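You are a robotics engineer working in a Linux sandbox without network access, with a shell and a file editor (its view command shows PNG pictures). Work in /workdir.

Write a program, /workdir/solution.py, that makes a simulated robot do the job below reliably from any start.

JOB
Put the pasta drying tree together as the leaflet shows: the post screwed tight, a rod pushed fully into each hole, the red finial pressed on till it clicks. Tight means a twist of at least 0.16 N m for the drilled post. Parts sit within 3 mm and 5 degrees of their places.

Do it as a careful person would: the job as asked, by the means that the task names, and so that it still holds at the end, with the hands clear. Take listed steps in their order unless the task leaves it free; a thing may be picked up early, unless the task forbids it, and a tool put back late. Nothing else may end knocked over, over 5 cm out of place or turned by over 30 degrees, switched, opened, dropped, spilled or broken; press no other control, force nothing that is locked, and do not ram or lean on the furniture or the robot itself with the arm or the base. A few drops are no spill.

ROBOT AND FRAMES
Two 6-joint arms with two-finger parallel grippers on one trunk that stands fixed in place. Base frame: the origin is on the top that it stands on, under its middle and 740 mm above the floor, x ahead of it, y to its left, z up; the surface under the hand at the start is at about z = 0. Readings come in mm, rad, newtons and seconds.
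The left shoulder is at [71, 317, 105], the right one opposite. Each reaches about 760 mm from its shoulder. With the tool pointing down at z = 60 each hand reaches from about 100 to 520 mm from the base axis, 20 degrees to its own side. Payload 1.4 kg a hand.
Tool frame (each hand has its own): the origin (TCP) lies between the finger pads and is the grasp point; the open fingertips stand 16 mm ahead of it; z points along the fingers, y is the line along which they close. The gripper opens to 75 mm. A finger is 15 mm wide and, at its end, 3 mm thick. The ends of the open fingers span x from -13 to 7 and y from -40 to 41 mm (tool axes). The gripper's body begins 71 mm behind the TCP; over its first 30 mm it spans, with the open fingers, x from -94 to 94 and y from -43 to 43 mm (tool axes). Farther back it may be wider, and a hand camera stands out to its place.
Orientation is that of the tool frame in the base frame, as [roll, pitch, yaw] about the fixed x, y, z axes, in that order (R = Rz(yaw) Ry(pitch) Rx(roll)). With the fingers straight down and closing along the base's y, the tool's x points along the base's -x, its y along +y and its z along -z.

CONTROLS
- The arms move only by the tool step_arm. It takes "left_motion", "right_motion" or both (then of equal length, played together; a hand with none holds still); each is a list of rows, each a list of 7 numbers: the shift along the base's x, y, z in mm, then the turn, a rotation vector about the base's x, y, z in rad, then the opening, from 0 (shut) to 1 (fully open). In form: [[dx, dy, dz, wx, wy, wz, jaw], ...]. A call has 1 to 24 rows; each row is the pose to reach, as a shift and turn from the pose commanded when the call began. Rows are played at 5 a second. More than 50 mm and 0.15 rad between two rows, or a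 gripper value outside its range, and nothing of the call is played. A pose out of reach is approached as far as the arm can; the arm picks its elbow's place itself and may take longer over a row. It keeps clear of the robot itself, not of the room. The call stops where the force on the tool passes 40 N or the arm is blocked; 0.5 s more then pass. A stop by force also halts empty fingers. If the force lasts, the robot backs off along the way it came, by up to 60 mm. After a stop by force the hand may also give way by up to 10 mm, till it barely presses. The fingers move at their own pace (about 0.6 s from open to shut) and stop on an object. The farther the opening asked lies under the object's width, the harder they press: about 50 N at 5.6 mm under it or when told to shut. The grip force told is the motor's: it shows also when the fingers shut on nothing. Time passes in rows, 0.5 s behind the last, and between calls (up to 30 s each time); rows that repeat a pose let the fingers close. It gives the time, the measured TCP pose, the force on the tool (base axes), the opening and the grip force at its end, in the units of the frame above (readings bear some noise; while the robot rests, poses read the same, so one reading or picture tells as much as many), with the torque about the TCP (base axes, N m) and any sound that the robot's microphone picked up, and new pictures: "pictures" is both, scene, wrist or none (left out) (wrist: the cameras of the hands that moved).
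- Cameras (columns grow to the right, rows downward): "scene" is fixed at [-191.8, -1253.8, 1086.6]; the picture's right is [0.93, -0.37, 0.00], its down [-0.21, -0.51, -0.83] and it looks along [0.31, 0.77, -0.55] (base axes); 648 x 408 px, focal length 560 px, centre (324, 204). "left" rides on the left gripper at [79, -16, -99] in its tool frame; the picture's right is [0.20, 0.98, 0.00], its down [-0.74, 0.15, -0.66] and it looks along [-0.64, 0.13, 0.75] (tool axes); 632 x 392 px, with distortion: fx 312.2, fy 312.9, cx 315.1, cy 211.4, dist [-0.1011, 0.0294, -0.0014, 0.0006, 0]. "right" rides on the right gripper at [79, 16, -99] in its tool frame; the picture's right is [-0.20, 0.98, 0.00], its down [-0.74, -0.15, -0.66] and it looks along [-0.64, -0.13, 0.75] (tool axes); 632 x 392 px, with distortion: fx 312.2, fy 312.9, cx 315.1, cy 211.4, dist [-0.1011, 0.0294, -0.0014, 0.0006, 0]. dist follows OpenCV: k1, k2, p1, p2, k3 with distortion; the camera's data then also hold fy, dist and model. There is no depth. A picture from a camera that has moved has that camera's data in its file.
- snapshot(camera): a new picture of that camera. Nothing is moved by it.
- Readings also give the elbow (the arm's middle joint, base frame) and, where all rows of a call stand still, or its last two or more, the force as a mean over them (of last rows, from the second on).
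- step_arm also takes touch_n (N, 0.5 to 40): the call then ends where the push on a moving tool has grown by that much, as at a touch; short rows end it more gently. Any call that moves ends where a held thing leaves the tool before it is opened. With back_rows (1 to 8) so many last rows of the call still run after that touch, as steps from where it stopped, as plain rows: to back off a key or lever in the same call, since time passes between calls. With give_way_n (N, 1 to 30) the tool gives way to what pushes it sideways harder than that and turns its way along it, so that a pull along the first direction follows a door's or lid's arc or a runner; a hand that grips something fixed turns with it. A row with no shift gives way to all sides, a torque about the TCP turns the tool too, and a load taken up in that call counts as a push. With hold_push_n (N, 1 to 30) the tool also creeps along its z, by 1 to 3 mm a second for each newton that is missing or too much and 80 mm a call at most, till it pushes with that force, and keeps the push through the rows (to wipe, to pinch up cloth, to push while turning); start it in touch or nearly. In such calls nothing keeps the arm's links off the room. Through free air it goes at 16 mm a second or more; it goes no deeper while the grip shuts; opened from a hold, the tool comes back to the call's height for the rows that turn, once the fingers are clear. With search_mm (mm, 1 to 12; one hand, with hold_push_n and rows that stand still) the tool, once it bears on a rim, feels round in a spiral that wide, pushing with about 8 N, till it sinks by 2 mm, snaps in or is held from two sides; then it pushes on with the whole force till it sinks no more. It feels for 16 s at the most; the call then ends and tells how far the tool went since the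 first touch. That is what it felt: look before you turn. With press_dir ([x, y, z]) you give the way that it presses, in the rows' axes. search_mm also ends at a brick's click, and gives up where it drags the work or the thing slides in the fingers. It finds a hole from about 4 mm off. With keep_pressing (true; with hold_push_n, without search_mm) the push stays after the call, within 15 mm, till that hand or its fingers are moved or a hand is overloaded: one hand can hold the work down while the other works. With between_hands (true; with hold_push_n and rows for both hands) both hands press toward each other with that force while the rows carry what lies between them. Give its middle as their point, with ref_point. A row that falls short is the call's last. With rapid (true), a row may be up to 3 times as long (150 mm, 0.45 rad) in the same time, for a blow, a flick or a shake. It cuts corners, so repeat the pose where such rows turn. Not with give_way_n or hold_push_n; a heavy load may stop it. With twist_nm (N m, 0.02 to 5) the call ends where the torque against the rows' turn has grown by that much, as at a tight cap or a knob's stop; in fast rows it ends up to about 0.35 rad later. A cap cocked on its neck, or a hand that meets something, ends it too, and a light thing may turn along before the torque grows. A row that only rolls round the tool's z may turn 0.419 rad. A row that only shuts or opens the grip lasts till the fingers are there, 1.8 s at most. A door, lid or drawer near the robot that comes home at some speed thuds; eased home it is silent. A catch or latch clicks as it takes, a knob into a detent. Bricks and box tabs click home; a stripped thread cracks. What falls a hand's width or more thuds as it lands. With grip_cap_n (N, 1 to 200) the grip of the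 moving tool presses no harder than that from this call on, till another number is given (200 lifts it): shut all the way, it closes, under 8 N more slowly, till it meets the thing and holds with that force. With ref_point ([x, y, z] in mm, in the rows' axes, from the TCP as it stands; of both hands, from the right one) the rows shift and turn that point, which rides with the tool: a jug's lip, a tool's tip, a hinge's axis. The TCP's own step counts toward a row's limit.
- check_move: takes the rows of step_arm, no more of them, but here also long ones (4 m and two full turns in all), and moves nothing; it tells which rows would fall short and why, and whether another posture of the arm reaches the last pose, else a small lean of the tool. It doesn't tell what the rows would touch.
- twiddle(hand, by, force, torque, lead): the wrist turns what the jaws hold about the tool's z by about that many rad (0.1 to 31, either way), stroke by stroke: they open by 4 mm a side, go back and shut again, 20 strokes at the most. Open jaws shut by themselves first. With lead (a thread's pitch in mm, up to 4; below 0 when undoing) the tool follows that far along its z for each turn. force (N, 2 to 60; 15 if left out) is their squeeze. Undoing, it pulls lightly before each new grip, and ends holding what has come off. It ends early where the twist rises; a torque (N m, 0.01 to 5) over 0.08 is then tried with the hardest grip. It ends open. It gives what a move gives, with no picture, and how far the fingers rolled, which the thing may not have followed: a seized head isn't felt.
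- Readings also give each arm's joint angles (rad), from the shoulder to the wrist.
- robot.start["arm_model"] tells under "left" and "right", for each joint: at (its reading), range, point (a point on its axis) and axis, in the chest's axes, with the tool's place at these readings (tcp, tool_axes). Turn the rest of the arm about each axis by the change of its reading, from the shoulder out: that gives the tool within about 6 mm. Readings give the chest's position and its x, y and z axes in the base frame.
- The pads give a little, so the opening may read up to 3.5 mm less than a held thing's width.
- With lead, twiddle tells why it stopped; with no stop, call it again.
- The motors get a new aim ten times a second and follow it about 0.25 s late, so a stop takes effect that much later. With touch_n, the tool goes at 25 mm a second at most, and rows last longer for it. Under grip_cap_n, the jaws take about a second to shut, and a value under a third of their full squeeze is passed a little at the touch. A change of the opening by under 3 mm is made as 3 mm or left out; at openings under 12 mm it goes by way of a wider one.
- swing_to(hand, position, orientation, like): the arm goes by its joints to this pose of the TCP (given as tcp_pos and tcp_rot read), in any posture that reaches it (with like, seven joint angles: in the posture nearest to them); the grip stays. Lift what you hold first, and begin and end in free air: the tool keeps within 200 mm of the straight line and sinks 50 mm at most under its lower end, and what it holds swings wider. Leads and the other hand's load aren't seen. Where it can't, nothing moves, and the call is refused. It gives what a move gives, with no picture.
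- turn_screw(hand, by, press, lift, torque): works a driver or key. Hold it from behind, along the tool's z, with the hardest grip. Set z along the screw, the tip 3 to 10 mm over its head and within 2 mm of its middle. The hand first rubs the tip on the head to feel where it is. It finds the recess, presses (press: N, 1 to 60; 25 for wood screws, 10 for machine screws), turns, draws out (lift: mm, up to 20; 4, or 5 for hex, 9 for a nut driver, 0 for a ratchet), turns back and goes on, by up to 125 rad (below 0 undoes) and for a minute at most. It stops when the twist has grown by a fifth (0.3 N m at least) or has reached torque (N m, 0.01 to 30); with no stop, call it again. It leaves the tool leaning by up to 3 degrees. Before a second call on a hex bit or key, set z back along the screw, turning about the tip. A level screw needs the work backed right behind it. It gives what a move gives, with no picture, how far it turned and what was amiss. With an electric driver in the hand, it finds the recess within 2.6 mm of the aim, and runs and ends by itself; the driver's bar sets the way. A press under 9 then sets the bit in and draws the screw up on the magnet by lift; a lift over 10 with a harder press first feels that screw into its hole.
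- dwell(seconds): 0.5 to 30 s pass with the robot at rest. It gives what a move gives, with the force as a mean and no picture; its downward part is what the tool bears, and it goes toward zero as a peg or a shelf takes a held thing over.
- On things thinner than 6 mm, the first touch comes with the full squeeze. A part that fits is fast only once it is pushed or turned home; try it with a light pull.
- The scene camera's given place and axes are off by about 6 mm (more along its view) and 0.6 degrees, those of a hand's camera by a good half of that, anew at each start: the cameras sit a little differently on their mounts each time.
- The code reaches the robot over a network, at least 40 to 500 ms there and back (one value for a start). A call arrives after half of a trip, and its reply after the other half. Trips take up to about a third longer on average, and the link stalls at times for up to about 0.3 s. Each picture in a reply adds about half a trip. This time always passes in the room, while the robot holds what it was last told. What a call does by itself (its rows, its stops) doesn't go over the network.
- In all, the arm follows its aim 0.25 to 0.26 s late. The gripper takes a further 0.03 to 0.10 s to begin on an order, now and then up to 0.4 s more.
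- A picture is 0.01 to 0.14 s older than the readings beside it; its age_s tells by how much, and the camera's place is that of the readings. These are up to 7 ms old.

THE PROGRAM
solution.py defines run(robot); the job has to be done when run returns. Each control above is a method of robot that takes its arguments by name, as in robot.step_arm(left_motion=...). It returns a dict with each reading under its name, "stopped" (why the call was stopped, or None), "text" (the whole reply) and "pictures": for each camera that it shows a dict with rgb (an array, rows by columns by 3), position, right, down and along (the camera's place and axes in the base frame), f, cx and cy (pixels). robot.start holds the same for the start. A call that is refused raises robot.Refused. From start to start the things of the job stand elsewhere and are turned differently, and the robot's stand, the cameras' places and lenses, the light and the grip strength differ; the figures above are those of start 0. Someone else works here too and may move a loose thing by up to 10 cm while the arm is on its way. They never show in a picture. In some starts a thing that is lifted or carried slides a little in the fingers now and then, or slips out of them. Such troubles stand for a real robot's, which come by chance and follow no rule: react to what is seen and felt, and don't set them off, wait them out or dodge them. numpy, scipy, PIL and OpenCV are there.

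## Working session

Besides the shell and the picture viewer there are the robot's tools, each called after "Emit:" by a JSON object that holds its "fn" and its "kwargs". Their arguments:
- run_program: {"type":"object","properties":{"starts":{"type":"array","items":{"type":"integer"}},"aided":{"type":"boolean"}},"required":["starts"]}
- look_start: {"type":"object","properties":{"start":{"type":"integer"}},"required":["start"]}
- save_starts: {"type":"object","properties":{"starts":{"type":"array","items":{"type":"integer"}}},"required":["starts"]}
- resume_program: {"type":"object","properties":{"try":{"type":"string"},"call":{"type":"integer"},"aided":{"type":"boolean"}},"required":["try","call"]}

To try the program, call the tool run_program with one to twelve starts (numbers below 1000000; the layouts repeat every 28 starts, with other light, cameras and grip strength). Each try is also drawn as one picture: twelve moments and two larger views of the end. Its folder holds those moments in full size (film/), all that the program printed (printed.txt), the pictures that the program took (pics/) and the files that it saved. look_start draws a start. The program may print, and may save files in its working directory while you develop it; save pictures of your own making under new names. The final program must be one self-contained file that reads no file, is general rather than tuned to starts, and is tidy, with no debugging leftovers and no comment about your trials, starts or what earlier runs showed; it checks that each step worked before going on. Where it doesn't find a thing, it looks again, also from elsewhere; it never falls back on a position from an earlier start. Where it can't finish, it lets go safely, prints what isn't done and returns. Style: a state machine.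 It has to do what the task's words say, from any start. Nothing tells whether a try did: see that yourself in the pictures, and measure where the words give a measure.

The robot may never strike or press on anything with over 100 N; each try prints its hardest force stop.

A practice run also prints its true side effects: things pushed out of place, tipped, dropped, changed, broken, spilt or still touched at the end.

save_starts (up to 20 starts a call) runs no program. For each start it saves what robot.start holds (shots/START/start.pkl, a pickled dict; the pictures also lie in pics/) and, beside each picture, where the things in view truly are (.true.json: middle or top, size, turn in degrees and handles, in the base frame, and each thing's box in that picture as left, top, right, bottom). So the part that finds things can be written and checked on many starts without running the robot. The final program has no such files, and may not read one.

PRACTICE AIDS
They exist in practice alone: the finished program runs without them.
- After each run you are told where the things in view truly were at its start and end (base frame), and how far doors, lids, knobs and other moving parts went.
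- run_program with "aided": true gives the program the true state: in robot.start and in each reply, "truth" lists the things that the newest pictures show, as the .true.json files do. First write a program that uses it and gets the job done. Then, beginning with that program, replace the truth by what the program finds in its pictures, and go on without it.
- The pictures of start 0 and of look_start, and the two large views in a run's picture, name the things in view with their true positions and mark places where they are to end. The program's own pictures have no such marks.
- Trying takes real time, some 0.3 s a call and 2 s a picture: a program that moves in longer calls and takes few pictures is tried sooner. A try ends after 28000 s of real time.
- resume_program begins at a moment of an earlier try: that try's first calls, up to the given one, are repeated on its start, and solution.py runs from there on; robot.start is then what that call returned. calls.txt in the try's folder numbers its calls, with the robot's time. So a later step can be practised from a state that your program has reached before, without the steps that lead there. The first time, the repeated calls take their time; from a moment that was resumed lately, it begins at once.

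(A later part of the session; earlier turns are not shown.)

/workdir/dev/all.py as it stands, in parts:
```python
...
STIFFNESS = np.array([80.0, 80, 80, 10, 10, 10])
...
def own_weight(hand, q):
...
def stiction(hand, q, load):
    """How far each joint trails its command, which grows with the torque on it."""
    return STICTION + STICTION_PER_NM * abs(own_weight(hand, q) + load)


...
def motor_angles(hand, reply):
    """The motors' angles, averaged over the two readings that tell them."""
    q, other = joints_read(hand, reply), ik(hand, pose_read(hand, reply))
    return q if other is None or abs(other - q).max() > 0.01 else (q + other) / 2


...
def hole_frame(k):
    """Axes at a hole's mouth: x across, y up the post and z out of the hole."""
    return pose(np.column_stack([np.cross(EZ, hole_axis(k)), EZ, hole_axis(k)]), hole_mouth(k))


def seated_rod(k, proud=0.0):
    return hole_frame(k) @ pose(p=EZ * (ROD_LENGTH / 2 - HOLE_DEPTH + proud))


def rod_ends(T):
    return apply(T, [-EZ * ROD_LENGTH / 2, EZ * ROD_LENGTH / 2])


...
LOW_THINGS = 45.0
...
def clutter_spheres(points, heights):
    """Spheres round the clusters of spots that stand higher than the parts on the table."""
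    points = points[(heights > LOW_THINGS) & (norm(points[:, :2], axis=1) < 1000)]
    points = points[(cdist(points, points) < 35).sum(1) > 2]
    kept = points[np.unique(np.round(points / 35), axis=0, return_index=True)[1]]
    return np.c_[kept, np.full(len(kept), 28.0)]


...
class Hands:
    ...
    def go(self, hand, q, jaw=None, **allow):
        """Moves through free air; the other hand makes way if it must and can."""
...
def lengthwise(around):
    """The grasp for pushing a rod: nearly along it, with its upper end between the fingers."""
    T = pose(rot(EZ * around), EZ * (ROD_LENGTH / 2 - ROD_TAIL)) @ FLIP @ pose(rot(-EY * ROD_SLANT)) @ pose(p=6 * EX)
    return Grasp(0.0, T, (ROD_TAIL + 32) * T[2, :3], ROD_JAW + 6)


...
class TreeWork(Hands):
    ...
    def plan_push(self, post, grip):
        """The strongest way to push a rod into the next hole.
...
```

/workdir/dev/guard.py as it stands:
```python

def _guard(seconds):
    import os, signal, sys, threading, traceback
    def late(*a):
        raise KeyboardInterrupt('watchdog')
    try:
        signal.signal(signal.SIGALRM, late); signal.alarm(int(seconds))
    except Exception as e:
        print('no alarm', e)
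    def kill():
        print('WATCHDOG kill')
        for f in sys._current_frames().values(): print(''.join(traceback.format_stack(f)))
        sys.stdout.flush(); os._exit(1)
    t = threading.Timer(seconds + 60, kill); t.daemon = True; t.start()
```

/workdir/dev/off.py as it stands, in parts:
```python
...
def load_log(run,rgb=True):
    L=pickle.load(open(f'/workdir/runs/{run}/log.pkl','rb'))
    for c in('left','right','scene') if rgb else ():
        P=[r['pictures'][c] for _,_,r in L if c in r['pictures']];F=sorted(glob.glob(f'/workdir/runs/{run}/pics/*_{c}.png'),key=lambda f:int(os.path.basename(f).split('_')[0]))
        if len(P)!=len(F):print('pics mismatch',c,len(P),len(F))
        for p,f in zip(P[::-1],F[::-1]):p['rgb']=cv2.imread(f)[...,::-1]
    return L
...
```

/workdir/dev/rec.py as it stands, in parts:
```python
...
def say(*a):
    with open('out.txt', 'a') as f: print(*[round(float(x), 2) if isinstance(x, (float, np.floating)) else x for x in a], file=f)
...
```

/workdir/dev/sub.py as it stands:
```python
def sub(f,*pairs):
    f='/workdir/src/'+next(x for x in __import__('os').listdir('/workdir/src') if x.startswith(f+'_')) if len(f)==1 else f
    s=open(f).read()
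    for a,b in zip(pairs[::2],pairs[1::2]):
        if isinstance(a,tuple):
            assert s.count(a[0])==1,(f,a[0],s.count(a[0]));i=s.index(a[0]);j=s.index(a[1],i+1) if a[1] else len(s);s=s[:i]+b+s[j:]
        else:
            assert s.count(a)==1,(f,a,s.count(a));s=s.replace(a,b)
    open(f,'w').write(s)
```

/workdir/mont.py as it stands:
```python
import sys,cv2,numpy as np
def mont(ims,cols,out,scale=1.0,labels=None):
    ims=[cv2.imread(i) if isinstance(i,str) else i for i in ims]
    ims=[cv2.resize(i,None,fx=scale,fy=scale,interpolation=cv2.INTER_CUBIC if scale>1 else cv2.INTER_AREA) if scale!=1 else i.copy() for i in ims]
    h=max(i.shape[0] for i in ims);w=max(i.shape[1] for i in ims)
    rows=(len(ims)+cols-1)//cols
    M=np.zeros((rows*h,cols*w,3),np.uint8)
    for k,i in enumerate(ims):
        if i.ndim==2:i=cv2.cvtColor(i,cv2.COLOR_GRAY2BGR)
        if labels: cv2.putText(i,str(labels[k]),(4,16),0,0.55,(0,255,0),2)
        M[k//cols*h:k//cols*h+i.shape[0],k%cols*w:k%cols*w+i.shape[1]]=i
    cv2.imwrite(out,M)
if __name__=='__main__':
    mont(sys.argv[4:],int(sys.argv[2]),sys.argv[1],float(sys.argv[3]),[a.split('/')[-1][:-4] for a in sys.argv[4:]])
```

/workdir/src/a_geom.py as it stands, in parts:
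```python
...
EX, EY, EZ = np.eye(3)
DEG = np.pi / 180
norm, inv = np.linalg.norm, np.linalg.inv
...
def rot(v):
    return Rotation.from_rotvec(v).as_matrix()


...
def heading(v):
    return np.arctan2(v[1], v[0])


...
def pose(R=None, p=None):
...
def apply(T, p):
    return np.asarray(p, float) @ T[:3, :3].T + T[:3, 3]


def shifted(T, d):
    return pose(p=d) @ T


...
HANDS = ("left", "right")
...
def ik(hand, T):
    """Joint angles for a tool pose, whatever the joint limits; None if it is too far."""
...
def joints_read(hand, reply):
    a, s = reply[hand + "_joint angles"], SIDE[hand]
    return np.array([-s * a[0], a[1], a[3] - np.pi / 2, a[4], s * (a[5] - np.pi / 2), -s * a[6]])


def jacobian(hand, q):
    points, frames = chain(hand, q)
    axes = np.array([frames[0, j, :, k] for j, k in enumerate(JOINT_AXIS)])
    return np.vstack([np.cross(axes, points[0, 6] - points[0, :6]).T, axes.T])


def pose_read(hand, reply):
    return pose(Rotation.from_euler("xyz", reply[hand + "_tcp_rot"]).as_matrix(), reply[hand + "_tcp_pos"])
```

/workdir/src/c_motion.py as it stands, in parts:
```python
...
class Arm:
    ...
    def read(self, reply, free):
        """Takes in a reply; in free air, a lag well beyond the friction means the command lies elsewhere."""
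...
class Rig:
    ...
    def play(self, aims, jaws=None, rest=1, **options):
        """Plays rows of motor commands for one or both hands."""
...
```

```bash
        r = f(s, *a, **k); after(s, r, *a, **k); return r
    setattr(cls, name, g)
def _n(rig): return rig.robot.first + len(rig.robot.log) - 1
_fit = fit_together; FITS = []; _J = []
def fit_together(bodies, reaches):
    import sys
    caller = sys._getframe(1); who = caller.f_code.co_name
    if who == 'fit': caller = caller.f_back; who = caller.f_code.co_name
    if who in ('find_foot', 'find_lying_post', 'rod_from_streak', 'find_ball', '<listcomp>'): return _fit(bodies, reaches)
    T0 = [b.T for b in bodies]; pre = [(b.part and b.part.name, b.T, b.spread, b.about, [(v.tag, v.camera, v.doubt) for v in b.views], [bodies.index(m) for m in b.moved_by]) for b in bodies]
    _fit(bodies, reaches)
    FITS.append(dict(n=_n(_J[0].rig), who=who, pre=pre, filled=_J[0].filled, reaches=reaches, T=[b.T for b in bodies], q=[(b.share, b.count) for b in bodies],
                     pics=[(v.tag, [v.project(moved_outline(b.T, b.part.outline(apply(inv(b.T), v.eye)))[:, 0]).astype(np.float32) for b in bodies if b.part]) for c in bodies for v in c.views]))
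    if V > 1: say('   fit', _n(_J[0].rig), who, *['%s %.2f/%d %s' % (b.part.name, b.share, b.count, apply(b.T, b.about) - apply(T, b.about)) for b, T in zip(bodies, T0) if b.part][:2])
_look = Rig.look; VIEWS = {}
def _look2(s, hand, margin=3):
    v = _look(s, hand, margin); v.tag = len(s.robot.log) - 1; o = s.arms[OTHER[hand]]; VIEWS[v.tag] = (hand, s.arms[hand].pose, s.arms[hand].width, v.camera, o.q, o.width); return v
Rig.look = _look2
_wrap(Rig, 'creep', lambda s, r, hand, start, goal, point, *a, **k: V > 1 and say('   creep', _n(s), apply(s.arms[hand].pose, point) - apply(fk(hand, goal), point)))
_wrap(TreeWork, 'stroke', lambda s, r, hand, plan, *a, **k: say('  stroke', _n(s.rig), hand, np.array(plan) * [1 / DEG, 1, 1 / DEG, 1], 'twist', r, s.post[:3, 3], *[t[1:3] for t in last_true(s, 'post', 'foot')]))
_wrap(Hands, 'close_on', lambda s, r, hand, part, T, g: V > 1 and say('   closed', _n(s.rig), hand, part.name, s.arms[hand].width, (inv(T) @ s.arms[hand].pose)[:3, 3]))
def last_true(J, *names):
    r = next((r for k, _, r in J.rig.robot.log[::-1] if k == 'snapshot'), {})
    return [(t['name'][-4:], t['centre'], t.get('yaw'), t.get('tilt')) for t in r.get('truth', []) if any(n in t['name'] for n in names) and 'board' not in t['name']]
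def experiment(robot, J):
    if J is None: J = Job(robot); J.state = 'survey'
    _J.append(J); J.state = FIRST or J.state
    try:
        for i in range(600):
            if J.state is None or (STOP and i and STOP(J)): break
            t = time.process_time(); name = J.state
            nxt = J.step(getattr(J, name)) if hasattr(J, 'step') else getattr(J, name)()
            J.state = nxt and nxt.__name__
            keep('cp_%d_%s' % (_n(J.rig), J.state), J); say(name, '->', _n(J.rig), 't', int(J.rig.reply['time']), 'cpu', int(time.process_time() - t))
    finally:
        pickle.dump((FITS, VIEWS), open('fits.pkl', 'wb'))
V = 2
E
cat > build.py <<'E'
"""build.py experiment.py [checkpoint.frz] [guard seconds] [NAME=value ...]: dev build of solution.py. '#: code' lines in src are dev-only."""
import sys,glob,base64,os,re
parts=''.join(open(f).read() for f in sorted(glob.glob('src/[a-z]_*.py')))
if sys.argv[1]=='final':
    s=re.sub(r'(?m)^ *#: .*\n','',parts);compile(s,'solution.py','exec');open('solution.py','w').write(s);sys.exit()
parts=re.sub(r'(?m)^( *)#: ',r'\1',parts)
cp=next((a for a in sys.argv[2:] if a.endswith('.frz')),None);sec=next((int(a) for a in sys.argv[2:] if a.isdigit()),900)
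s=parts+open('dev/guard.py').read()+open('dev/rec.py').read()+open(sys.argv[1]).read()+''.join(a+'\n' for a in sys.argv[2:] if '=' in a)
s+=f'''
STATE={base64.b64encode(open(cp,'rb').read()) if cp else None!r}
def run(robot):
    _guard({sec});robot=Rec(robot);robot.first={int(os.path.basename(cp).split('_')[1]) if cp else 0}
    try: experiment(robot, thaw(base64.b64decode(STATE),robot) if STATE else None)
    except BaseException as e: say('EXC',robot.first+len(robot.log)-1,repr(e),[(f.name,f.lineno) for f in traceback.extract_tb(e.__traceback__)][1:])
    finally: robot.save()
'''
compile(s,'solution.py','exec');open('solution.py','w').write(s)
E
python3 - <<'E'
exec(open('dev/sub.py').read())
sub('i','''            return (post.T - foot.T)[:3, 3]
''','''            #: say('  post-foot', (post.T - foot.T)[:3, 3], *[t[1:] for t in last_true(self, 'post', 'foot')])
            return (post.T - foot.T)[:3, 3]
''','''            return bodies[0].T, apply(''','''            #: say('  tip', _n(self.rig), apply(inv(bodies[0].T @ hole_frame(k)), rod_ends(rod.T)[0]), 'in tool', rod_ends(arm.grip)[0], 'hole', apply(bodies[0].T, hole_mouth(k)), heading((bodies[0].T @ hole_frame(k))[:3, 2]) / DEG)
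            return bodies[0].T, apply(''',
'''            if depth > first + 5 and sliding''','''            #: V > 1 and say('   push', force, depth, apply(holder.pose, point) - apply(fk(self.holder, held), point), rotvec(pusher.pose[:3, :3] @ aligned[:3, :3].T) / DEG)
            if depth > first + 5 and sliding''',
'''        if not rod.plain() or self.proud''','''        #: say('  proud', self.proud, rod.share, rod.count, [round(norm(np.array(t[1])[:2] - p[1][:2]), 1) for t in last_true(self, 'rod') for p in last_true(self, 'post') if t[1][2] > 100])
        if not rod.plain() or self.proud''',
'''        if not self.allowed:
''','''        #: say('  plan', self.allowed, self.hold, self.around, 'hole', heading((self.post @ hole_frame(self.filled))[:3, 2]) / DEG)
        if not self.allowed:
''')
E
python3 build.py dev/job.py 1500 'STOP=lambda J:J.state=="fetch_rod"'; OMP_NUM_THREADS=1 python3 dev/mock.py 007_start3 54
```

```text
survey -> 54 t 58 cpu 17
EXC 54 Trouble('the post is out of reach') [('experiment', 2172), ('fetch_post', 1818)]
```

```bash
cd /workdir; python3 - <<'E'
exec(open('dev/sub.py').read())
sub('f','(heights > LOW_THINGS)','(heights > LOW_THINGS + 25)')
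E
python3 build.py dev/job.py 1500 'STOP=lambda J:J.state=="fetch_rod"'; OMP_NUM_THREADS=1 python3 dev/mock.py 007_start3 54
```

```text
survey -> 54 t 58 cpu 18
   fit 56 refit post 0.38/41 [ 1.  -1.6 -0.8]
fetch_post -> 56 t 58 cpu 0
EXC 110 Trouble('a part is nowhere to be seen') [('experiment', 2172), ('fetch_post', 1809), ('search', 1495)]
```

Emit:
{"fn": "run_program", "kwargs": {"starts": [3,8,12], "aided": true}}

```text
start 3: the program ran to its end; ended at 261 s after 144 calls; force stops 0; side effects: none; picture: runs/025_start3/film.png
truly, at the start (base frame, mm): pasta tree foot middle [363.0, 230.0, 20.0], turned 2.0 degrees; beech rod middle [311.0, 414.0, 24.0], turned 0.0 degrees; beech rod middle [451.0, 445.0, 14.0], turned 92.0 degrees; beech rod middle [311.0, 504.0, 24.0], turned 0.0 degrees; beech rod middle [311.0, 549.0, 24.0], turned 0.0 degrees; beech rod middle [311.0, 594.0, 24.0], turned 0.0 degrees; beech rod middle [323.0, -93.0, 24.0], turned 2.0 degrees; beech rod middle [324.0, -138.0, 24.0], turned 2.0 degrees; beech rod middle [326.0, -183.0, 24.0], turned 2.0 degrees; beech rod middle [327.0, -228.0, 24.0], turned 2.0 degrees; drilled post middle [364.0, -25.0, 35.0], turned -88.0 degrees; red finial middle [578.0, 444.0, 18.0], turned -135.0 degrees; right rod board middle [364.0, -121.0, 18.0], turned -88.0 degrees; yellow t-shirt middle [598.0, 199.0, 32.0], its own corners (two of the hem, then the upper outer ends) [[519.0, 195.0, 1.0], [591.0, 203.0, 1.0], [647.0, 101.0, 1.0], [543.0, 276.0, 1.0]], the middle of its top edge [682.0, 177.0, 5.0], 21% lying open; left rod board middle [351.0, 514.0, 12.0], turned -90.0 degrees; pasta tree leaflet middle [665.0, -150.0, 133.0], turned -96.0 degrees
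truly, at the end (base frame, mm): pasta tree foot middle [351.0, 250.0, 20.0], turned -26.0 degrees; beech rod middle [311.0, 414.0, 24.0], turned 0.0 degrees; beech rod middle [451.0, 445.0, 14.0], turned 92.0 degrees; beech rod middle [311.0, 504.0, 24.0], turned 0.0 degrees; beech rod middle [311.0, 549.0, 24.0], turned 0.0 degrees; beech rod middle [311.0, 594.0, 24.0], turned 0.0 degrees; beech rod middle [324.0, -137.0, 24.0], turned 2.0 degrees; beech rod middle [326.0, -182.0, 24.0], turned 2.0 degrees; beech rod middle [328.0, -227.0, 24.0], turned 2.0 degrees; drilled post middle [351.0, 250.0, 171.0], turned 1.0 degrees; red finial middle [578.0, 444.0, 18.0], turned -135.0 degrees; left rod board middle [351.0, 514.0, 12.0], turned -90.0 degrees; yellow t-shirt middle [598.0, 199.0, 32.0], its own corners (two of the hem, then the upper outer ends) [[519.0, 195.0, 1.0], [591.0, 203.0, 1.0], [647.0, 101.0, 1.0], [543.0, 276.0, 1.0]], the middle of its top edge [682.0, 177.0, 5.0], 21% lying open; right rod board middle [364.0, -120.0, 18.0], turned -88.0 degrees

start 8: the program ran to its end; ended at 238 s after 113 calls; force stops 0; side effects: none; picture: runs/025_start8/film.png
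truly, at the start (base frame, mm): pasta tree foot middle [263.0, -108.0, 20.0], turned 64.0 degrees; beech rod middle [300.0, 156.0, 24.0], turned 0.0 degrees; beech rod middle [300.0, 201.0, 24.0], turned 0.0 degrees; beech rod middle [408.0, 215.0, 14.0], turned 87.0 degrees; beech rod middle [239.0, 267.0, 14.0], turned 21.0 degrees; beech rod middle [263.0, 356.0, 14.0], turned -19.0 degrees; beech rod middle [300.0, -346.0, 24.0], turned 0.0 degrees; beech rod middle [392.0, -387.0, 21.0], turned -175.0 degrees; beech rod middle [300.0, -436.0, 24.0], turned 0.0 degrees; beech rod middle [300.0, -481.0, 24.0], turned 0.0 degrees; drilled post middle [343.0, -279.0, 35.0], turned -90.0 degrees; left rod board middle [340.0, 255.0, 12.0], turned -90.0 degrees; right rod board middle [340.0, -375.0, 18.0], turned -90.0 degrees; pasta tree leaflet middle [633.0, -411.0, 133.0], turned -90.0 degrees; yellow t-shirt middle [548.0, -51.0, 32.0], its own corners (two of the hem, then the upper outer ends) [[469.0, -55.0, 1.0], [541.0, -47.0, 1.0], [597.0, -149.0, 1.0], [493.0, 26.0, 1.0]], the middle of its top edge [632.0, -73.0, 5.0], 21% lying open; t-shirt leaflet middle [229.0, -445.0, -123.0], turned -90.0 degrees
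truly, at the end (base frame, mm): pasta tree foot middle [264.0, -112.0, 20.0], turned 62.0 degrees; beech rod middle [300.0, 156.0, 24.0], turned 0.0 degrees; beech rod middle [300.0, 201.0, 24.0], turned 0.0 degrees; beech rod middle [408.0, 215.0, 14.0], turned 87.0 degrees; beech rod middle [239.0, 267.0, 14.0], turned 21.0 degrees; beech rod middle [263.0, 356.0, 14.0], turned -19.0 degrees; beech rod middle [300.0, -346.0, 24.0], turned 0.0 degrees; beech rod middle [392.0, -387.0, 21.0], turned -175.0 degrees; beech rod middle [300.0, -436.0, 24.0], turned 0.0 degrees; beech rod middle [300.0, -481.0, 24.0], turned 0.0 degrees; drilled post middle [264.0, -112.0, 172.0], turned 80.0 degrees; red finial middle [570.0, 189.0, 18.0], turned -45.0 degrees; right rod board middle [340.0, -375.0, 18.0], turned -90.0 degrees; yellow t-shirt middle [548.0, -51.0, 32.0], its own corners (two of the hem, then the upper outer ends) [[469.0, -55.0, 1.0], [541.0, -47.0, 1.0], [597.0, -149.0, 1.0], [493.0, 26.0, 1.0]], the middle of its top edge [632.0, -73.0, 5.0], 21% lying open; left rod board middle [340.0, 255.0, 12.0], turned -90.0 degrees

start 12: the program ran to its end; ended at 141 s after 84 calls; force stops 0; side effects: none; picture: runs/025_start12/film.png
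truly, at the start (base frame, mm): pasta tree foot middle [250.0, 204.0, 20.0], turned 43.0 degrees; beech rod middle [313.0, 433.0, 24.0], turned 24.0 degrees; beech rod middle [295.0, 474.0, 24.0], turned 24.0 degrees; beech rod middle [276.0, 515.0, 24.0], turned 24.0 degrees; beech rod middle [257.0, 556.0, 24.0], turned 24.0 degrees; beech rod middle [239.0, 597.0, 24.0], turned 24.0 degrees; beech rod middle [254.0, -86.0, 24.0], turned -2.0 degrees; beech rod middle [252.0, -131.0, 24.0], turned -2.0 degrees; beech rod middle [250.0, -176.0, 24.0], turned -2.0 degrees; beech rod middle [249.0, -221.0, 24.0], turned -2.0 degrees; drilled post middle [299.0, -21.0, 35.0], turned -92.0 degrees; red finial middle [285.0, 665.0, 26.0], turned -153.0 degrees; yellow t-shirt middle [498.0, 199.0, 32.0], its own corners (two of the hem, then the upper outer ends) [[419.0, 195.0, 1.0], [491.0, 203.0, 1.0], [547.0, 101.0, 1.0], [443.0, 276.0, 1.0]], the middle of its top edge [582.0, 177.0, 5.0], 21% lying open; right rod board middle [292.0, -117.0, 18.0], turned -92.0 degrees; pasta tree leaflet middle [575.0, -134.0, 133.0], turned -90.0 degrees; left rod board middle [309.0, 540.0, 12.0], turned -66.0 degrees
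truly, at the end (base frame, mm): pasta tree foot middle [250.0, 204.0, 20.0], turned 43.0 degrees; beech rod middle [313.0, 433.0, 24.0], turned 24.0 degrees; beech rod middle [295.0, 474.0, 24.0], turned 24.0 degrees; beech rod middle [276.0, 515.0, 24.0], turned 24.0 degrees; beech rod middle [257.0, 556.0, 24.0], turned 24.0 degrees; beech rod middle [239.0, 597.0, 24.0], turned 24.0 degrees; beech rod middle [254.0, -85.0, 24.0], turned -2.0 degrees; beech rod middle [252.0, -130.0, 24.0], turned -2.0 degrees; beech rod middle [251.0, -175.0, 24.0], turned -2.0 degrees; beech rod middle [249.0, -220.0, 24.0], turned -2.0 degrees; drilled post middle [250.0, 204.0, 173.0], turned -92.0 degrees; red finial middle [285.0, 665.0, 26.0], turned -153.0 degrees; yellow t-shirt middle [498.0, 199.0, 32.0], its own corners (two of the hem, then the upper outer ends) [[419.0, 195.0, 1.0], [491.0, 203.0, 1.0], [547.0, 101.0, 1.0], [443.0, 276.0, 1.0]], the middle of its top edge [582.0, 177.0, 5.0], 21% lying open; right rod board middle [293.0, -115.0, 18.0], turned -92.0 degrees; left rod board middle [309.0, 540.0, 12.0], turned -66.0 degrees; pasta tree leaflet middle [575.0, -134.0, 133.0], turned -90.0 degrees
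```

```bash
cd /workdir; ./o
```

```text
== runs/025_start12
survey -> 54 t 65 cpu 19
 fit 56 refit post 0.97/105 [-1 0.3 1.7]
 closed 58 left post 40.9 [-0.5 0.7 4.2]
fetch_post -> 59 t 94 cpu 0
 fit 65 measure post 0.85/89 [-0.5 0 -1.3] foot 1.00/50 [ 0.7 -0.1 0.9]
 post-foot [ 0.8 5.7 37.8] ([250 204 20] 43 0) ([249 208 206] -91 0)
 creep 68 [ 0.8 -1.5 1.7]
 fit 70 measure post 0.93/100 [ 0.5 -0.2 -0.5] foot 0.96/44 [-0.1 -0.7 0.2]
 post-foot [ 1.9 0.1 22 ] ([250 204 20] 43 0) ([250 204 191] -92 1)
 creep 73 [-0.7 2.3 -1 ]
 fit 75 measure post 0.88/98 [-0 -0.2 -0.1] foot 0.93/43 [ 0.5 0.7 -0 ]
 post-foot [-1.1 2 19.9] ([250 204 20] 43 0) ([249 205 189] -92 0)
 creep 77 [ 0.1 -0.6 -0.4]
 fit 79 measure post 0.93/103 [ 0 -0 0.1] foot 0.98/44 [-0.4 -0.6 0.1]
 post-foot [ 1.2 0.2 20.6] ([250 204 20] 43 0) ([250 206 190] -92 2)
 fit 82 measure post 0.88/100 [-0.1 -0 -0.8] foot 0.95/38 [0.2 0.6 0.2]
 post-foot [0.2 1.3 8.5] ([250 204 20] 43 0) ([250 206 178] -92 1)
set_post -> 84 t 140 cpu 0
EXC 84 Trouble("the left arm cant reach") [(experiment 2172) (screw_post 1884) (stand_aside 1460) (withdraw 1524) (follow 640)]
== runs/025_start3
survey -> 54 t 58 cpu 19
 fit 56 refit post 1.00/111 [ 0.1 -0.4 -0.1]
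 closed 58 left post 41 [ 2.7 0.1 -0.1]
fetch_post -> 59 t 86 cpu 0
 fit 65 measure post 0.93/93 [-0.7 -0 1.4] foot 0.98/49 [0.3 1.3 0.8]
 post-foot [-2.8 1.5 43.4] ([363 230 20] 2 0) ([361 231 211] -83 1)
 creep 67 [ 0.1 -0.6 0.4]
 fit 69 measure post 0.95/103 [-0.2 0 0.7] foot 1.00/45 [0.1 0.3 0.5]
 post-foot [-0.1 -1.1 21.6] ([363 230 20] 2 0) ([363 230 189] -83 1)
 fit 72 measure post 0.90/103 [-0.4 0 0.1] foot 0.95/39 [ 0.1 -0.4 0.4]
 post-foot [ 0.5 -0.7 13.7] ([363 230 20] 2 0) ([364 231 181] -83 1)
 creep 75 [-0.1 0.1 0.4]
 fit 77 measure post 0.91/97 [ 0.3 -0 0.1] foot 0.98/45 [-0.1 0.2 0.4]
 post-foot [ 2.9 -0.9 21.1] ([362 230 20] 2 0) ([362 230 189] -83 1)
 creep 80 [ 0.1 -1.2 0.2]
 fit 82 measure post 0.92/98 [-0 0.1 0.6] foot 0.98/44 [0 0.3 0 ]
 post-foot [ 0.4 -1.9 21.8] ([362 230 20] 2 0) ([362 229 189] -83 0)
 creep 85 [0.2 0.5 0 ]
 fit 87 measure post 0.94/101 [-0.1 0 -0.3] foot 1.00/46 [ 0.2 -0.4 0 ]
 post-foot [-0 0.8 20.7] ([362 230 20] 2 0) ([363 230 188] -83 0)
 fit 90 measure post 0.92/104 [-0.2 0 -1.6] foot 1.00/23 [-0 3.1 0.6]
 post-foot [-0.1 -3 2.8] ([362 230 20] 2 0) ([362 230 173] -83 0)
set_post -> 92 t 139 cpu 0
 fit 96 see_tree post 0.70/72 [-1 -0.5 1.5] foot 0.00/0 [-1 -0.1 1.5]
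 closed 98 right post 41.4 [ 0.9 -0.7 0.3]
 stroke 101 right [108.9 180 112.2 0.1] twist 2.06 [350.8 226.7 32.7] ([362 230 20] 2) ([362 230 173] -84)
 fit 103 see_tree post 0.67/64 [-0.2 1.8 -1.3] foot 0.00/0 [-0.5 1.9 -1.3]
 closed 105 right post 41 [ 1.6 -1.3 -1.8]
 stroke 108 right [114.6 180 118.4 0.1] twist 2.14 [347.8 230.8 31.4] ([360 233 20] -1) ([360 233 172] 168)
 fit 110 see_tree post 0.74/70 [-0 1.5 1.2] foot 0.00/0 [-0 1.4 1.2]
 closed 112 right post 41.4 [ 1.7 -0.3 -0.3]
 stroke 115 right [114.6 180 118.8 0.1] twist 1.93 [345.1 233 32.7] ([356 236 20] -5) ([356 236 172] 54)
screw_post -> 115 t 194 cpu 1
 fit 120 see_tree post 0.97/294 [1.4 1.9 2.2] foot 0.96/51 [0.7 0.6 2.1]
find_tree -> 120 t 202 cpu 0
 fit 123 see_tree post 0.97/85 [-0.8 -1.2 -0.8] foot 0.00/0 [-0.9 -1.5 -0.8]
 closed 125 left post 41.5 [-4.5 0.8 -0.3]
 stroke 128 left [103.1 180 33 0.3] twist -1.3 [348.2 243.2 28.8] ([354 239 20] -8) ([354 239 172] -60)
 fit 130 see_tree post 0.97/88 [ 0.2 -2.5 0.4] foot 0.00/0 [-0.2 -2.5 0.4]
 closed 132 left post 41.5 [-2.4 -0.1 -1.1]
 stroke 136 left [114.6 180 46.2 0.3] twist -0.94 [346.9 246.3 29.3] ([356 247 20] -17) ([356 247 171] -164)
 fit 138 see_tree post 0.98/90 [-0.7 -2.5 -0.6] foot 0.00/0 [-0.8 -2.4 -0.6]
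 closed 140 left post 41.3 [-3.1 0.1 -0 ]
 stroke 143 left [ 80.2 180 29.5 0.1] twist 0.89 [345.3 247.4 28.6] ([353 250 20] -23) ([353 250 171] 81)
turn_tree -> 144 t 260 cpu 1
== runs/025_start8
survey -> 54 t 81 cpu 21
 fit 56 refit post 0.95/102 [-1 0.6 0.1]
 closed 58 right post 40.7 [ 1.7 -1.4 2.4]
fetch_post -> 59 t 112 cpu 0
 fit 65 measure post 0.92/70 [0.7 0.2 0.3] foot 0.96/55 [ 0.2 -0.1 -0.2]
 post-foot [ 1.1 -2.9 41.6] ([263 -108 20] 64 0) ([263 -110 209] -51 0)
 creep 68 [0.8 0.1 0.1]
 fit 70 measure post 0.93/74 [ 0.3 0.1 -0.4] foot 0.85/45 [-0.2 1 -0 ]
 post-foot [ 1.6 -0.8 20.8] ([263 -108 20] 64 0) ([263 -108 189] -51 0)
 creep 73 [ 0.3 -0.2 1.4]
 fit 75 measure post 0.90/72 [ 0.1 -0 0.1] foot 0.85/45 [ 0.2 -0.5 0.1]
 post-foot [ 0.4 0.2 22.4] ([263 -108 20] 64 0) ([262 -108 191] -51 0)
 fit 78 measure post 0.94/77 [ 0.1 -0.1 -0.8] foot 0.88/42 [0.3 0.3 0.4]
 post-foot [ 1.4 0.7 14.2] ([263 -108 20] 64 0) ([263 -107 183] -51 0)
 creep 82 [0.6 0.4 1.2]
 fit 84 measure post 0.94/75 [0.4 0.1 0.6] foot 0.90/47 [ 0.1 -0.1 -0.3]
 post-foot [ 1.5 0.9 23 ] ([263 -108 20] 64 0) ([262 -107 191] -51 1)
 creep 87 [-0.6 0.4 -1.5]
 fit 89 measure post 0.95/76 [-0.1 -0.1 -0 ] foot 0.92/48 [ 0 0.2 -0 ]
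 post-foot [-0.1 0.3 19.5] ([263 -108 20] 64 0) ([261 -107 188] -51 0)
 fit 92 measure post 0.94/78 [-0.4 -0.2 -0.1] foot 0.89/41 [-0.4 -0.2 0 ]
 post-foot [ 0.3 -0.8 8.6] ([263 -108 20] 64 0) ([262 -108 177] -52 0)
set_post -> 94 t 184 cpu 0
 fit 97 see_tree post 0.62/53 [-1.5 0.5 -0.5] foot 0.00/0 [-1.6 0.3 -0.5]
 closed 99 right post 41.4 [ 1.2 0.3 -1.4]
 stroke 103 right [114.6 180 101.3 0.3] twist 3.77 [ 258.1 -115.1 29.9] ([263 -108 20] 64) ([263 -108 173] -52)
 fit 105 see_tree post 0.65/45 [-1.5 0.3 -0.9] foot 0.00/0 [-1.8 0.2 -0.9]
 closed 107 right post 41.4 [ 1.5 0.5 -1.2]
 stroke 111 right [114.6 180 100.3 0.3] twist 2.87 [ 256.4 -115.3 29 ] ([264 -112 20] 61) ([264 -112 172] -167)
 fit 113 see_tree post 0.45/41 [0.2 0.3 1.6] foot 0.00/0 [-0.3 0.1 1.6]
EXC 113 Trouble("the tree isnt where it was") [(experiment 2172) (screw_post 1891) (g 2141) (stroke 1714) (grip_post 1683) (see_tree 1664)]
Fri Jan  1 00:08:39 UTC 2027
```

```bash
cd /workdir; cat > dev/t20.py <<'E'
exec(open('dev/off.py').read())
from scipy.optimize import least_squares
def moves(run,h):
    L=load_log(run,False);C=pose_read(h,L[0][2]);out=[]
    for i,(n,A,r) in enumerate(L):
        if n=='step_arm' and h+'_motion' in A:
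            Cs=[pose(rot(m[3:6])@C[:3,:3],C[:3,3]+m[:3]) for m in np.array(A[h+'_motion'])];C=Cs[-1]
            q=joints_read(h,r);tau=jacobian(h,q).T@np.r_[np.array(r[h+'_force'])/1000,r[h+'_ft_torque']]
            out.append((i,Cs,motor_angles(h,r),tau))
    return out
if __name__=='__main__':
  for run in sys.argv[1:]:
    for h in HANDS:
        M=moves(run,h);S=[m for m in M if m[0]<55]
        lag=np.array([ik(h,m[1][-1])-m[2] for m in S])[1:];d=np.diff([m[2] for m in S],axis=0);way=np.sign(d);ok=abs(d)>.02
        Ji=np.array([inv(jacobian(h,m[2]))@np.block([[np.eye(3),np.zeros((3,3))],[np.zeros((3,3)),m[1][-1][:3,:3]/1000]]) for m in S])[1:]
        band=np.array([stiction(h,m[2],0) for m in S])[1:];g=np.array([own_weight(h,m[2])/STIFFNESS for m in S])[1:]
        res=lambda x:(lag+Ji@x[:6]-band*way*x[6:12]+g*x[12])*ok*1000
        x=least_squares(lambda x:res(x).ravel(),np.r_[np.zeros(6),np.ones(6),0]).x
        print(run,h,'off',x[:6],'scale',(x[6:12]*100).round(),'g %.3f'%x[12],'res',res(x).std(0))
        off=lambda C:pose(C[:3,:3]@rot(x[3:6]/1000),C[:3,3]+x[:3])
        for i,Cs,q,tau in M:
            if 65<i<92 and len(Cs)>8 and run[-1]!='2':
                a=np.array([ik(h,off(C)) for C in Cs]);print('   ',i,'run',((a[-1]-a[-8])*1000).round(),'lag',((a[-1]-q)*1000).round(1),'tau/K',(-tau/STIFFNESS*1000).round())
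E
python3 dev/t20.py 025_start3 025_start8 025_start12
```

```text
025_start3 left off [ 0.1  0.2  0.7  0.6  0.1 -2.3] scale [ 87.  82. 103.  73. 116.  85.] g 0.011 res [1.9 3.5 6.  5.7 2.8 3.9]
    66 run [ 15.  12.  77. -82. -17.  20.] lag [  1.2  -3.5  -6.2 -58.1  -0.2   1.6] tau/K [ 3.  3.  8. 28. 14. -1.]
    67 run [ 15.  12.  77. -82. -17.  20.] lag [  5.7  -3.4  -5.2 -58.6  -9.3   9.6] tau/K [  7.   0.  -2. -17.  30.  12.]
    74 run [ 15.  12.  77. -84. -17.  20.] lag [ 10.1  -6.4  -7.2 -53.7 -13.1   6.2] tau/K [ 7.  6. 15. 54. 28.  8.]
    75 run [ 15.  12.  77. -84. -17.  20.] lag [ 12.1  -4.7  -7.4 -53.8 -16.3   4.3] tau/K [  7.  -5. -10. -42.  27.  12.]
    78 run [ 15.  12.  77. -83. -17.  20.] lag [  7.4  -5.   -6.7 -55.9 -10.3   5. ] tau/K [ 4.  5.  5. 17. 14. 13.]
    79 run [ 15.  12.  77. -83. -17.  20.] lag [  6.9  -5.2  -4.2 -59.8 -10.9   3.6] tau/K [ 5.  3.  4. 11. 19.  8.]
    80 run [ 15.  12.  77. -83. -17.  20.] lag [  6.8  -5.9  -4.  -58.3  -8.3   6.7] tau/K [ 3.  3.  5. 13. 10.  5.]
    83 run [ 15.  12.  77. -83. -17.  20.] lag [  6.2  -3.3  -3.4 -64.2  -2.    4.9] tau/K [ 2. -2. -1. -8.  9. 10.]
    84 run [ 15.  12.  77. -83. -17.  20.] lag [  8.6  -4.6  -6.1 -55.6 -11.1   6.3] tau/K [ 4.  3.  3.  8. 16.  5.]
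    85 run [ 15.  12.  77. -83. -17.  20.] lag [ 10.2  -7.   -4.6 -55.8 -14.8   4.7] tau/K [ 0.  3.  4. 10. -2.  3.]
025_start3 right off [-1.3 -0.4 -0.3  1.2 -3.1  1.4] scale [119.  62. 105.  64. 124.  94.] g -0.026 res [6.  4.1 4.8 7.3 9.9 8.3]
025_start8 left off [ 0.1  1.   1.2  3.2  2.5 -1. ] scale [102.  86.  78.  96. 122.  76.] g 0.022 res [ 6.6  9.2 11.7  8.3  6.6  8.9]
025_start8 right off [-0.5  0.2  0.3 -1.   3.  -2.3] scale [ 79.  58.  72.  69. 106. 101.] g 0.008 res [6.1 4.8 6.4 6.1 5.5 5.4]
    66 run [ 15. -17.  79. -72. -16.  20.] lag [  4.6  -8.7  -7.1 -57.3  -7.7   8.1] tau/K [ 0. -4. -1.  0.  1.  7.]
    67 run [ 15. -17.  79. -72. -16.  20.] lag [  8.9  -8.2  -8.8 -51.2 -10.6   5.5] tau/K [ 7. -1.  3. 13. 30. 15.]
    68 run [ 15. -17.  79. -72. -16.  20.] lag [ 10.3  -9.4 -10.  -46.6 -11.4   6.4] tau/K [ 5. -1. -1. -8. 24. 13.]
    71 run [ 15. -17.  79. -72. -16.  20.] lag [ 10.7 -15.1  -4.9 -55.3 -12.7   5.2] tau/K [ 3. -1.  3. 14. 12.  9.]
    72 run [ 15. -17.  79. -72. -16.  20.] lag [ -7.2  -9.5 -12.8 -48.2   8.2   8.1] tau/K [ 5.  1.  7. 26. 19.  7.]
    73 run [ 15. -17.  79. -72. -16.  20.] lag [  8.1  -9.5  -7.5 -53.5  -9.7   3.1] tau/K [ 0. -1.  2.  7.  0.  9.]
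    80 run [ 15. -17.  79. -73. -16.  20.] lag [ 11.  -12.4  -5.3 -56.5 -14.8   3.6] tau/K [-1. -0.  3. 13. -5.  5.]
    81 run [ 15. -17.  79. -73. -16.  20.] lag [ 12.1  -7.2  -6.9 -57.3 -11.8   3.6] tau/K [ -8.  -3.  -1.  -3. -39.  -2.]
    82 run [ 15. -17.  79. -73. -16.  20.] lag [ 10.5  -8.1  -5.1 -54.7  -9.9   7. ] tau/K [ 2.  1.  2.  2. 13. 11.]
    85 run [ 15. -17.  79. -73. -16.  20.] lag [ -2.6 -12.5  -5.1 -52.1   6.8   7.8] tau/K [ 1.  2.  5. 20.  5.  6.]
    86 run [ 15. -17.  79. -73. -16.  20.] lag [  7.  -15.1  -2.4 -52.3  -7.    4.6] tau/K [-1.  0.  2.  6. -8.  5.]
    87 run [ 15. -17.  79. -73. -16.  20.] lag [  6.1 -12.7  -8.5 -48.   -6.9   4.2] tau/K [ 0.  1.  6. 23. -1.  7.]
025_start12 left off [ 0.3  0.4  0.3 -0.6  4.3 -1.3] scale [ 68. 117.  96.  81. 143.  96.] g 0.035 res [3.9 3.7 5.1 9.3 3.9 5.4]
025_start12 right off [-0.3 -0.3 -0.5 -3.8 -0.5  1.1] scale [ 97.  57. 103.  77. 147.  69.] g -0.021 res [7.3 3.9 2.3 5.4 5.3 8.5]
```

```bash
cd /workdir; ls runs/025_start3; cat > dev/e10.py <<'E'
def experiment(robot,J):
    rig,W,A=J.rig,J.world,J.arms;h='right';a=A[h];grip=inv(lengthwise(0).T);F,hold,around=J.plan_push(J.post,grip);tip=rod_ends(grip)[0]
    at=lambda d:J.post@seated_rod(0,32-d)@pose(rot(EZ*around))@inv(grip)
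    H=J.post@hole_frame(0);G=at(-4);say(F,hold,around,heading(H[:3,2])/DEG,ik(h,G)*10,tip)
    J.go(h,ik(h,at(-35)),floor=35);rig.touching.add(h)
    err=lambda:(apply(a.pose,tip)-apply(G,tip))@H[:3,:3]
    cmd=lambda p,r=(0,0,0):ik(h,shifted(G,H[:3,:3]@p)@pose(rot(r)))-a.model.offset
    rig.play({h:[cmd([0,0,z]) for z in (25,20,15,10)]},rest=2)
    for name,f in (('z',lambda s:cmd([0,0,10-0.25*s])),('x',lambda s:cmd([0.25*s,0,0])),('rx',lambda s:cmd([0,0,0],[.001*s,0,0]))):
        rig.play({h:[f(-40),f(-40),f(-20),f(0)]},rest=2);E=[]
        for s in range(1,21):rig.play({h:[f(s)]},rest=0);E.append(err())
        say(name,np.array(E).T)
    for prof,rest in (([12,12,8,5,3,1.5,.5,0],1),([12,12,9,6,3,0],1),([12,12,9,6,3,0],4),([12,12,10,8,6,4,2,0],1),([12,12,6,0],2)):
        E=[]
        for k in range(8):
            d=W.random.normal(0,1.5,3);rig.play({h:[cmd(d+[z/3,z/3,z]) for z in prof]},rest=rest);E.append(err()-d)
        say(prof,rest,np.mean(E,0),np.std(E,0)*10)
E
python3 build.py dev/e10.py runs/025_start3/cp_144_fetch_rod.frz
```

```text
calls.txt
cp_115_find_tree.frz
cp_120_turn_tree.frz
cp_144_fetch_rod.frz
cp_54_fetch_post.frz
cp_59_set_post.frz
cp_92_screw_post.frz
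film
film.png
fits.pkl
log.pkl
out.txt
pics
printed.txt
solution.py
```

Emit:
{"fn": "resume_program", "kwargs": {"try": "025_start3", "call": 144}}

```text
start 3: the program ran to its end; ended at 416 s after 105 calls; force stops 0; side effects: none; picture: runs/026_start3/film.png
truly, at the start (base frame, mm): pasta tree foot middle [363.0, 230.0, 20.0], turned 2.0 degrees; beech rod middle [311.0, 414.0, 24.0], turned 0.0 degrees; beech rod middle [451.0, 445.0, 14.0], turned 92.0 degrees; beech rod middle [311.0, 504.0, 24.0], turned 0.0 degrees; beech rod middle [311.0, 549.0, 24.0], turned 0.0 degrees; beech rod middle [311.0, 594.0, 24.0], turned 0.0 degrees; beech rod middle [323.0, -93.0, 24.0], turned 2.0 degrees; beech rod middle [324.0, -138.0, 24.0], turned 2.0 degrees; beech rod middle [326.0, -183.0, 24.0], turned 2.0 degrees; beech rod middle [327.0, -228.0, 24.0], turned 2.0 degrees; drilled post middle [364.0, -25.0, 35.0], turned -88.0 degrees; red finial middle [578.0, 444.0, 18.0], turned -135.0 degrees; right rod board middle [364.0, -121.0, 18.0], turned -88.0 degrees; yellow t-shirt middle [598.0, 199.0, 32.0], its own corners (two of the hem, then the upper outer ends) [[519.0, 195.0, 1.0], [591.0, 203.0, 1.0], [647.0, 101.0, 1.0], [543.0, 276.0, 1.0]], the middle of its top edge [682.0, 177.0, 5.0], 21% lying open; left rod board middle [351.0, 514.0, 12.0], turned -90.0 degrees; pasta tree leaflet middle [665.0, -150.0, 133.0], turned -96.0 degrees
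truly, at the end (base frame, mm): pasta tree foot middle [351.0, 250.0, 20.0], turned -26.0 degrees; beech rod middle [311.0, 414.0, 24.0], turned 0.0 degrees; beech rod middle [451.0, 445.0, 14.0], turned 92.0 degrees; beech rod middle [311.0, 504.0, 24.0], turned 0.0 degrees; beech rod middle [311.0, 549.0, 24.0], turned 0.0 degrees; beech rod middle [311.0, 594.0, 24.0], turned 0.0 degrees; beech rod middle [324.0, -137.0, 24.0], turned 2.0 degrees; beech rod middle [326.0, -182.0, 24.0], turned 2.0 degrees; drilled post middle [351.0, 250.0, 171.0], turned 1.0 degrees; red finial middle [578.0, 444.0, 18.0], turned -135.0 degrees; right rod board middle [364.0, -120.0, 18.0], turned -88.0 degrees; yellow t-shirt middle [598.0, 199.0, 32.0], its own corners (two of the hem, then the upper outer ends) [[519.0, 195.0, 1.0], [591.0, 203.0, 1.0], [647.0, 101.0, 1.0], [543.0, 276.0, 1.0]], the middle of its top edge [682.0, 177.0, 5.0], 21% lying open; left rod board middle [351.0, 514.0, 12.0], turned -90.0 degrees; pasta tree leaflet middle [665.0, -150.0, 133.0], turned -96.0 degrees
```

```bash
cd /workdir; ./o
```

```text
== runs/026_start3
27.12 ((128) (-0.6974729992910839) 0.17) 0 -89.96 [ 6.6 4.7 7 -11.7 7 15.8] [ 20.6 0 125.2]
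z [[-2.4 -2.5 -2.5 -2.5 -1.9 -1.8 -1.8 -1.8 -1.8 -2 -2.1 -2.1 -2.1 -2.1 -2 -2 -2 -2 -1.9 -1.7]
 [-2.3 -2.3 -2.3 -2.2 -1.4 -1 -1 -1 -1 -2.6 -2.6 -2.5 -2.5 -2.5 -2.2 -2.2 -2.2 -2.2 -2.3 -2.5]
 [14.4 14.5 14.4 14.4 13.3 13.2 13.1 13.1 13.1 12.5 12.5 12.5 12.5 12.5 11.8 11.9 11.8 11.8 10.7 10.6]]
x [[-3.2 -3.2 -3.4 -1.7 -1.8 -1.9 -2 -2 -2.1 -2.2 -1.9 -2 -1.1 -1.2 -0.4 -0.3 -0.4 0.1 -0.1 0.6]
 [-4.1 -4.1 -4.1 -3 -3 -2.9 -2.9 -2.9 -2.7 -2.7 -2.7 -2.7 -2.5 -2.3 -2.6 -2.6 -2.6 -2.6 -2.6 -2.6]
 [ 2.6 2.6 2.5 2.9 2.8 2.7 2.7 2.6 2.5 2.4 2.5 2.4 2.1 2.1 3.1 3.1 3 2.3 2.2 2.7]]
rx [[ 0.9 0.8 0.8 0.4 0.4 0.2 -0.5 0.1 0.1 0.1 0.1 0.1 0.1 -0.3 -0.3 -0.3 -0.4 -0.4 -0.4 -0.2]
 [-11.5 -11.5 -11.5 -10.1 -10 -10.5 -10.9 -11.3 -11.2 -11.2 -10.4 -11.6 -11.5 -12.9 -12.8 -12.8 -12.8 -12.8 -12.7 -12.7]
 [ 2.3 2.3 2.3 2.6 2.6 2.7 1.8 2.6 2.6 2.6 2.8 2.6 2.6 3 3 3 2.9 2.9 2.9 3.3]]
[12 12 8 5 3 1.5 0.5 0] 1 [-2.9 -8.3 5.6] [ 6.3 14.8 2.9]
[12 12 9 6 3 0] 1 [-3.4 -6.3 5.7] [ 3.9 21.8 4.9]
[12 12 9 6 3 0] 4 [-3.1 -6.9 5.7] [ 5.7 16.8 2.9]
[12 12 10 8 6 4 2 0] 1 [-3.2 -7.1 5.6] [ 5 12.9 6.2]
[12 12 6 0] 2 [-2.8 -5.9 5.5] [ 4.9 22 6.5]
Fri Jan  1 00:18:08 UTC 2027
```

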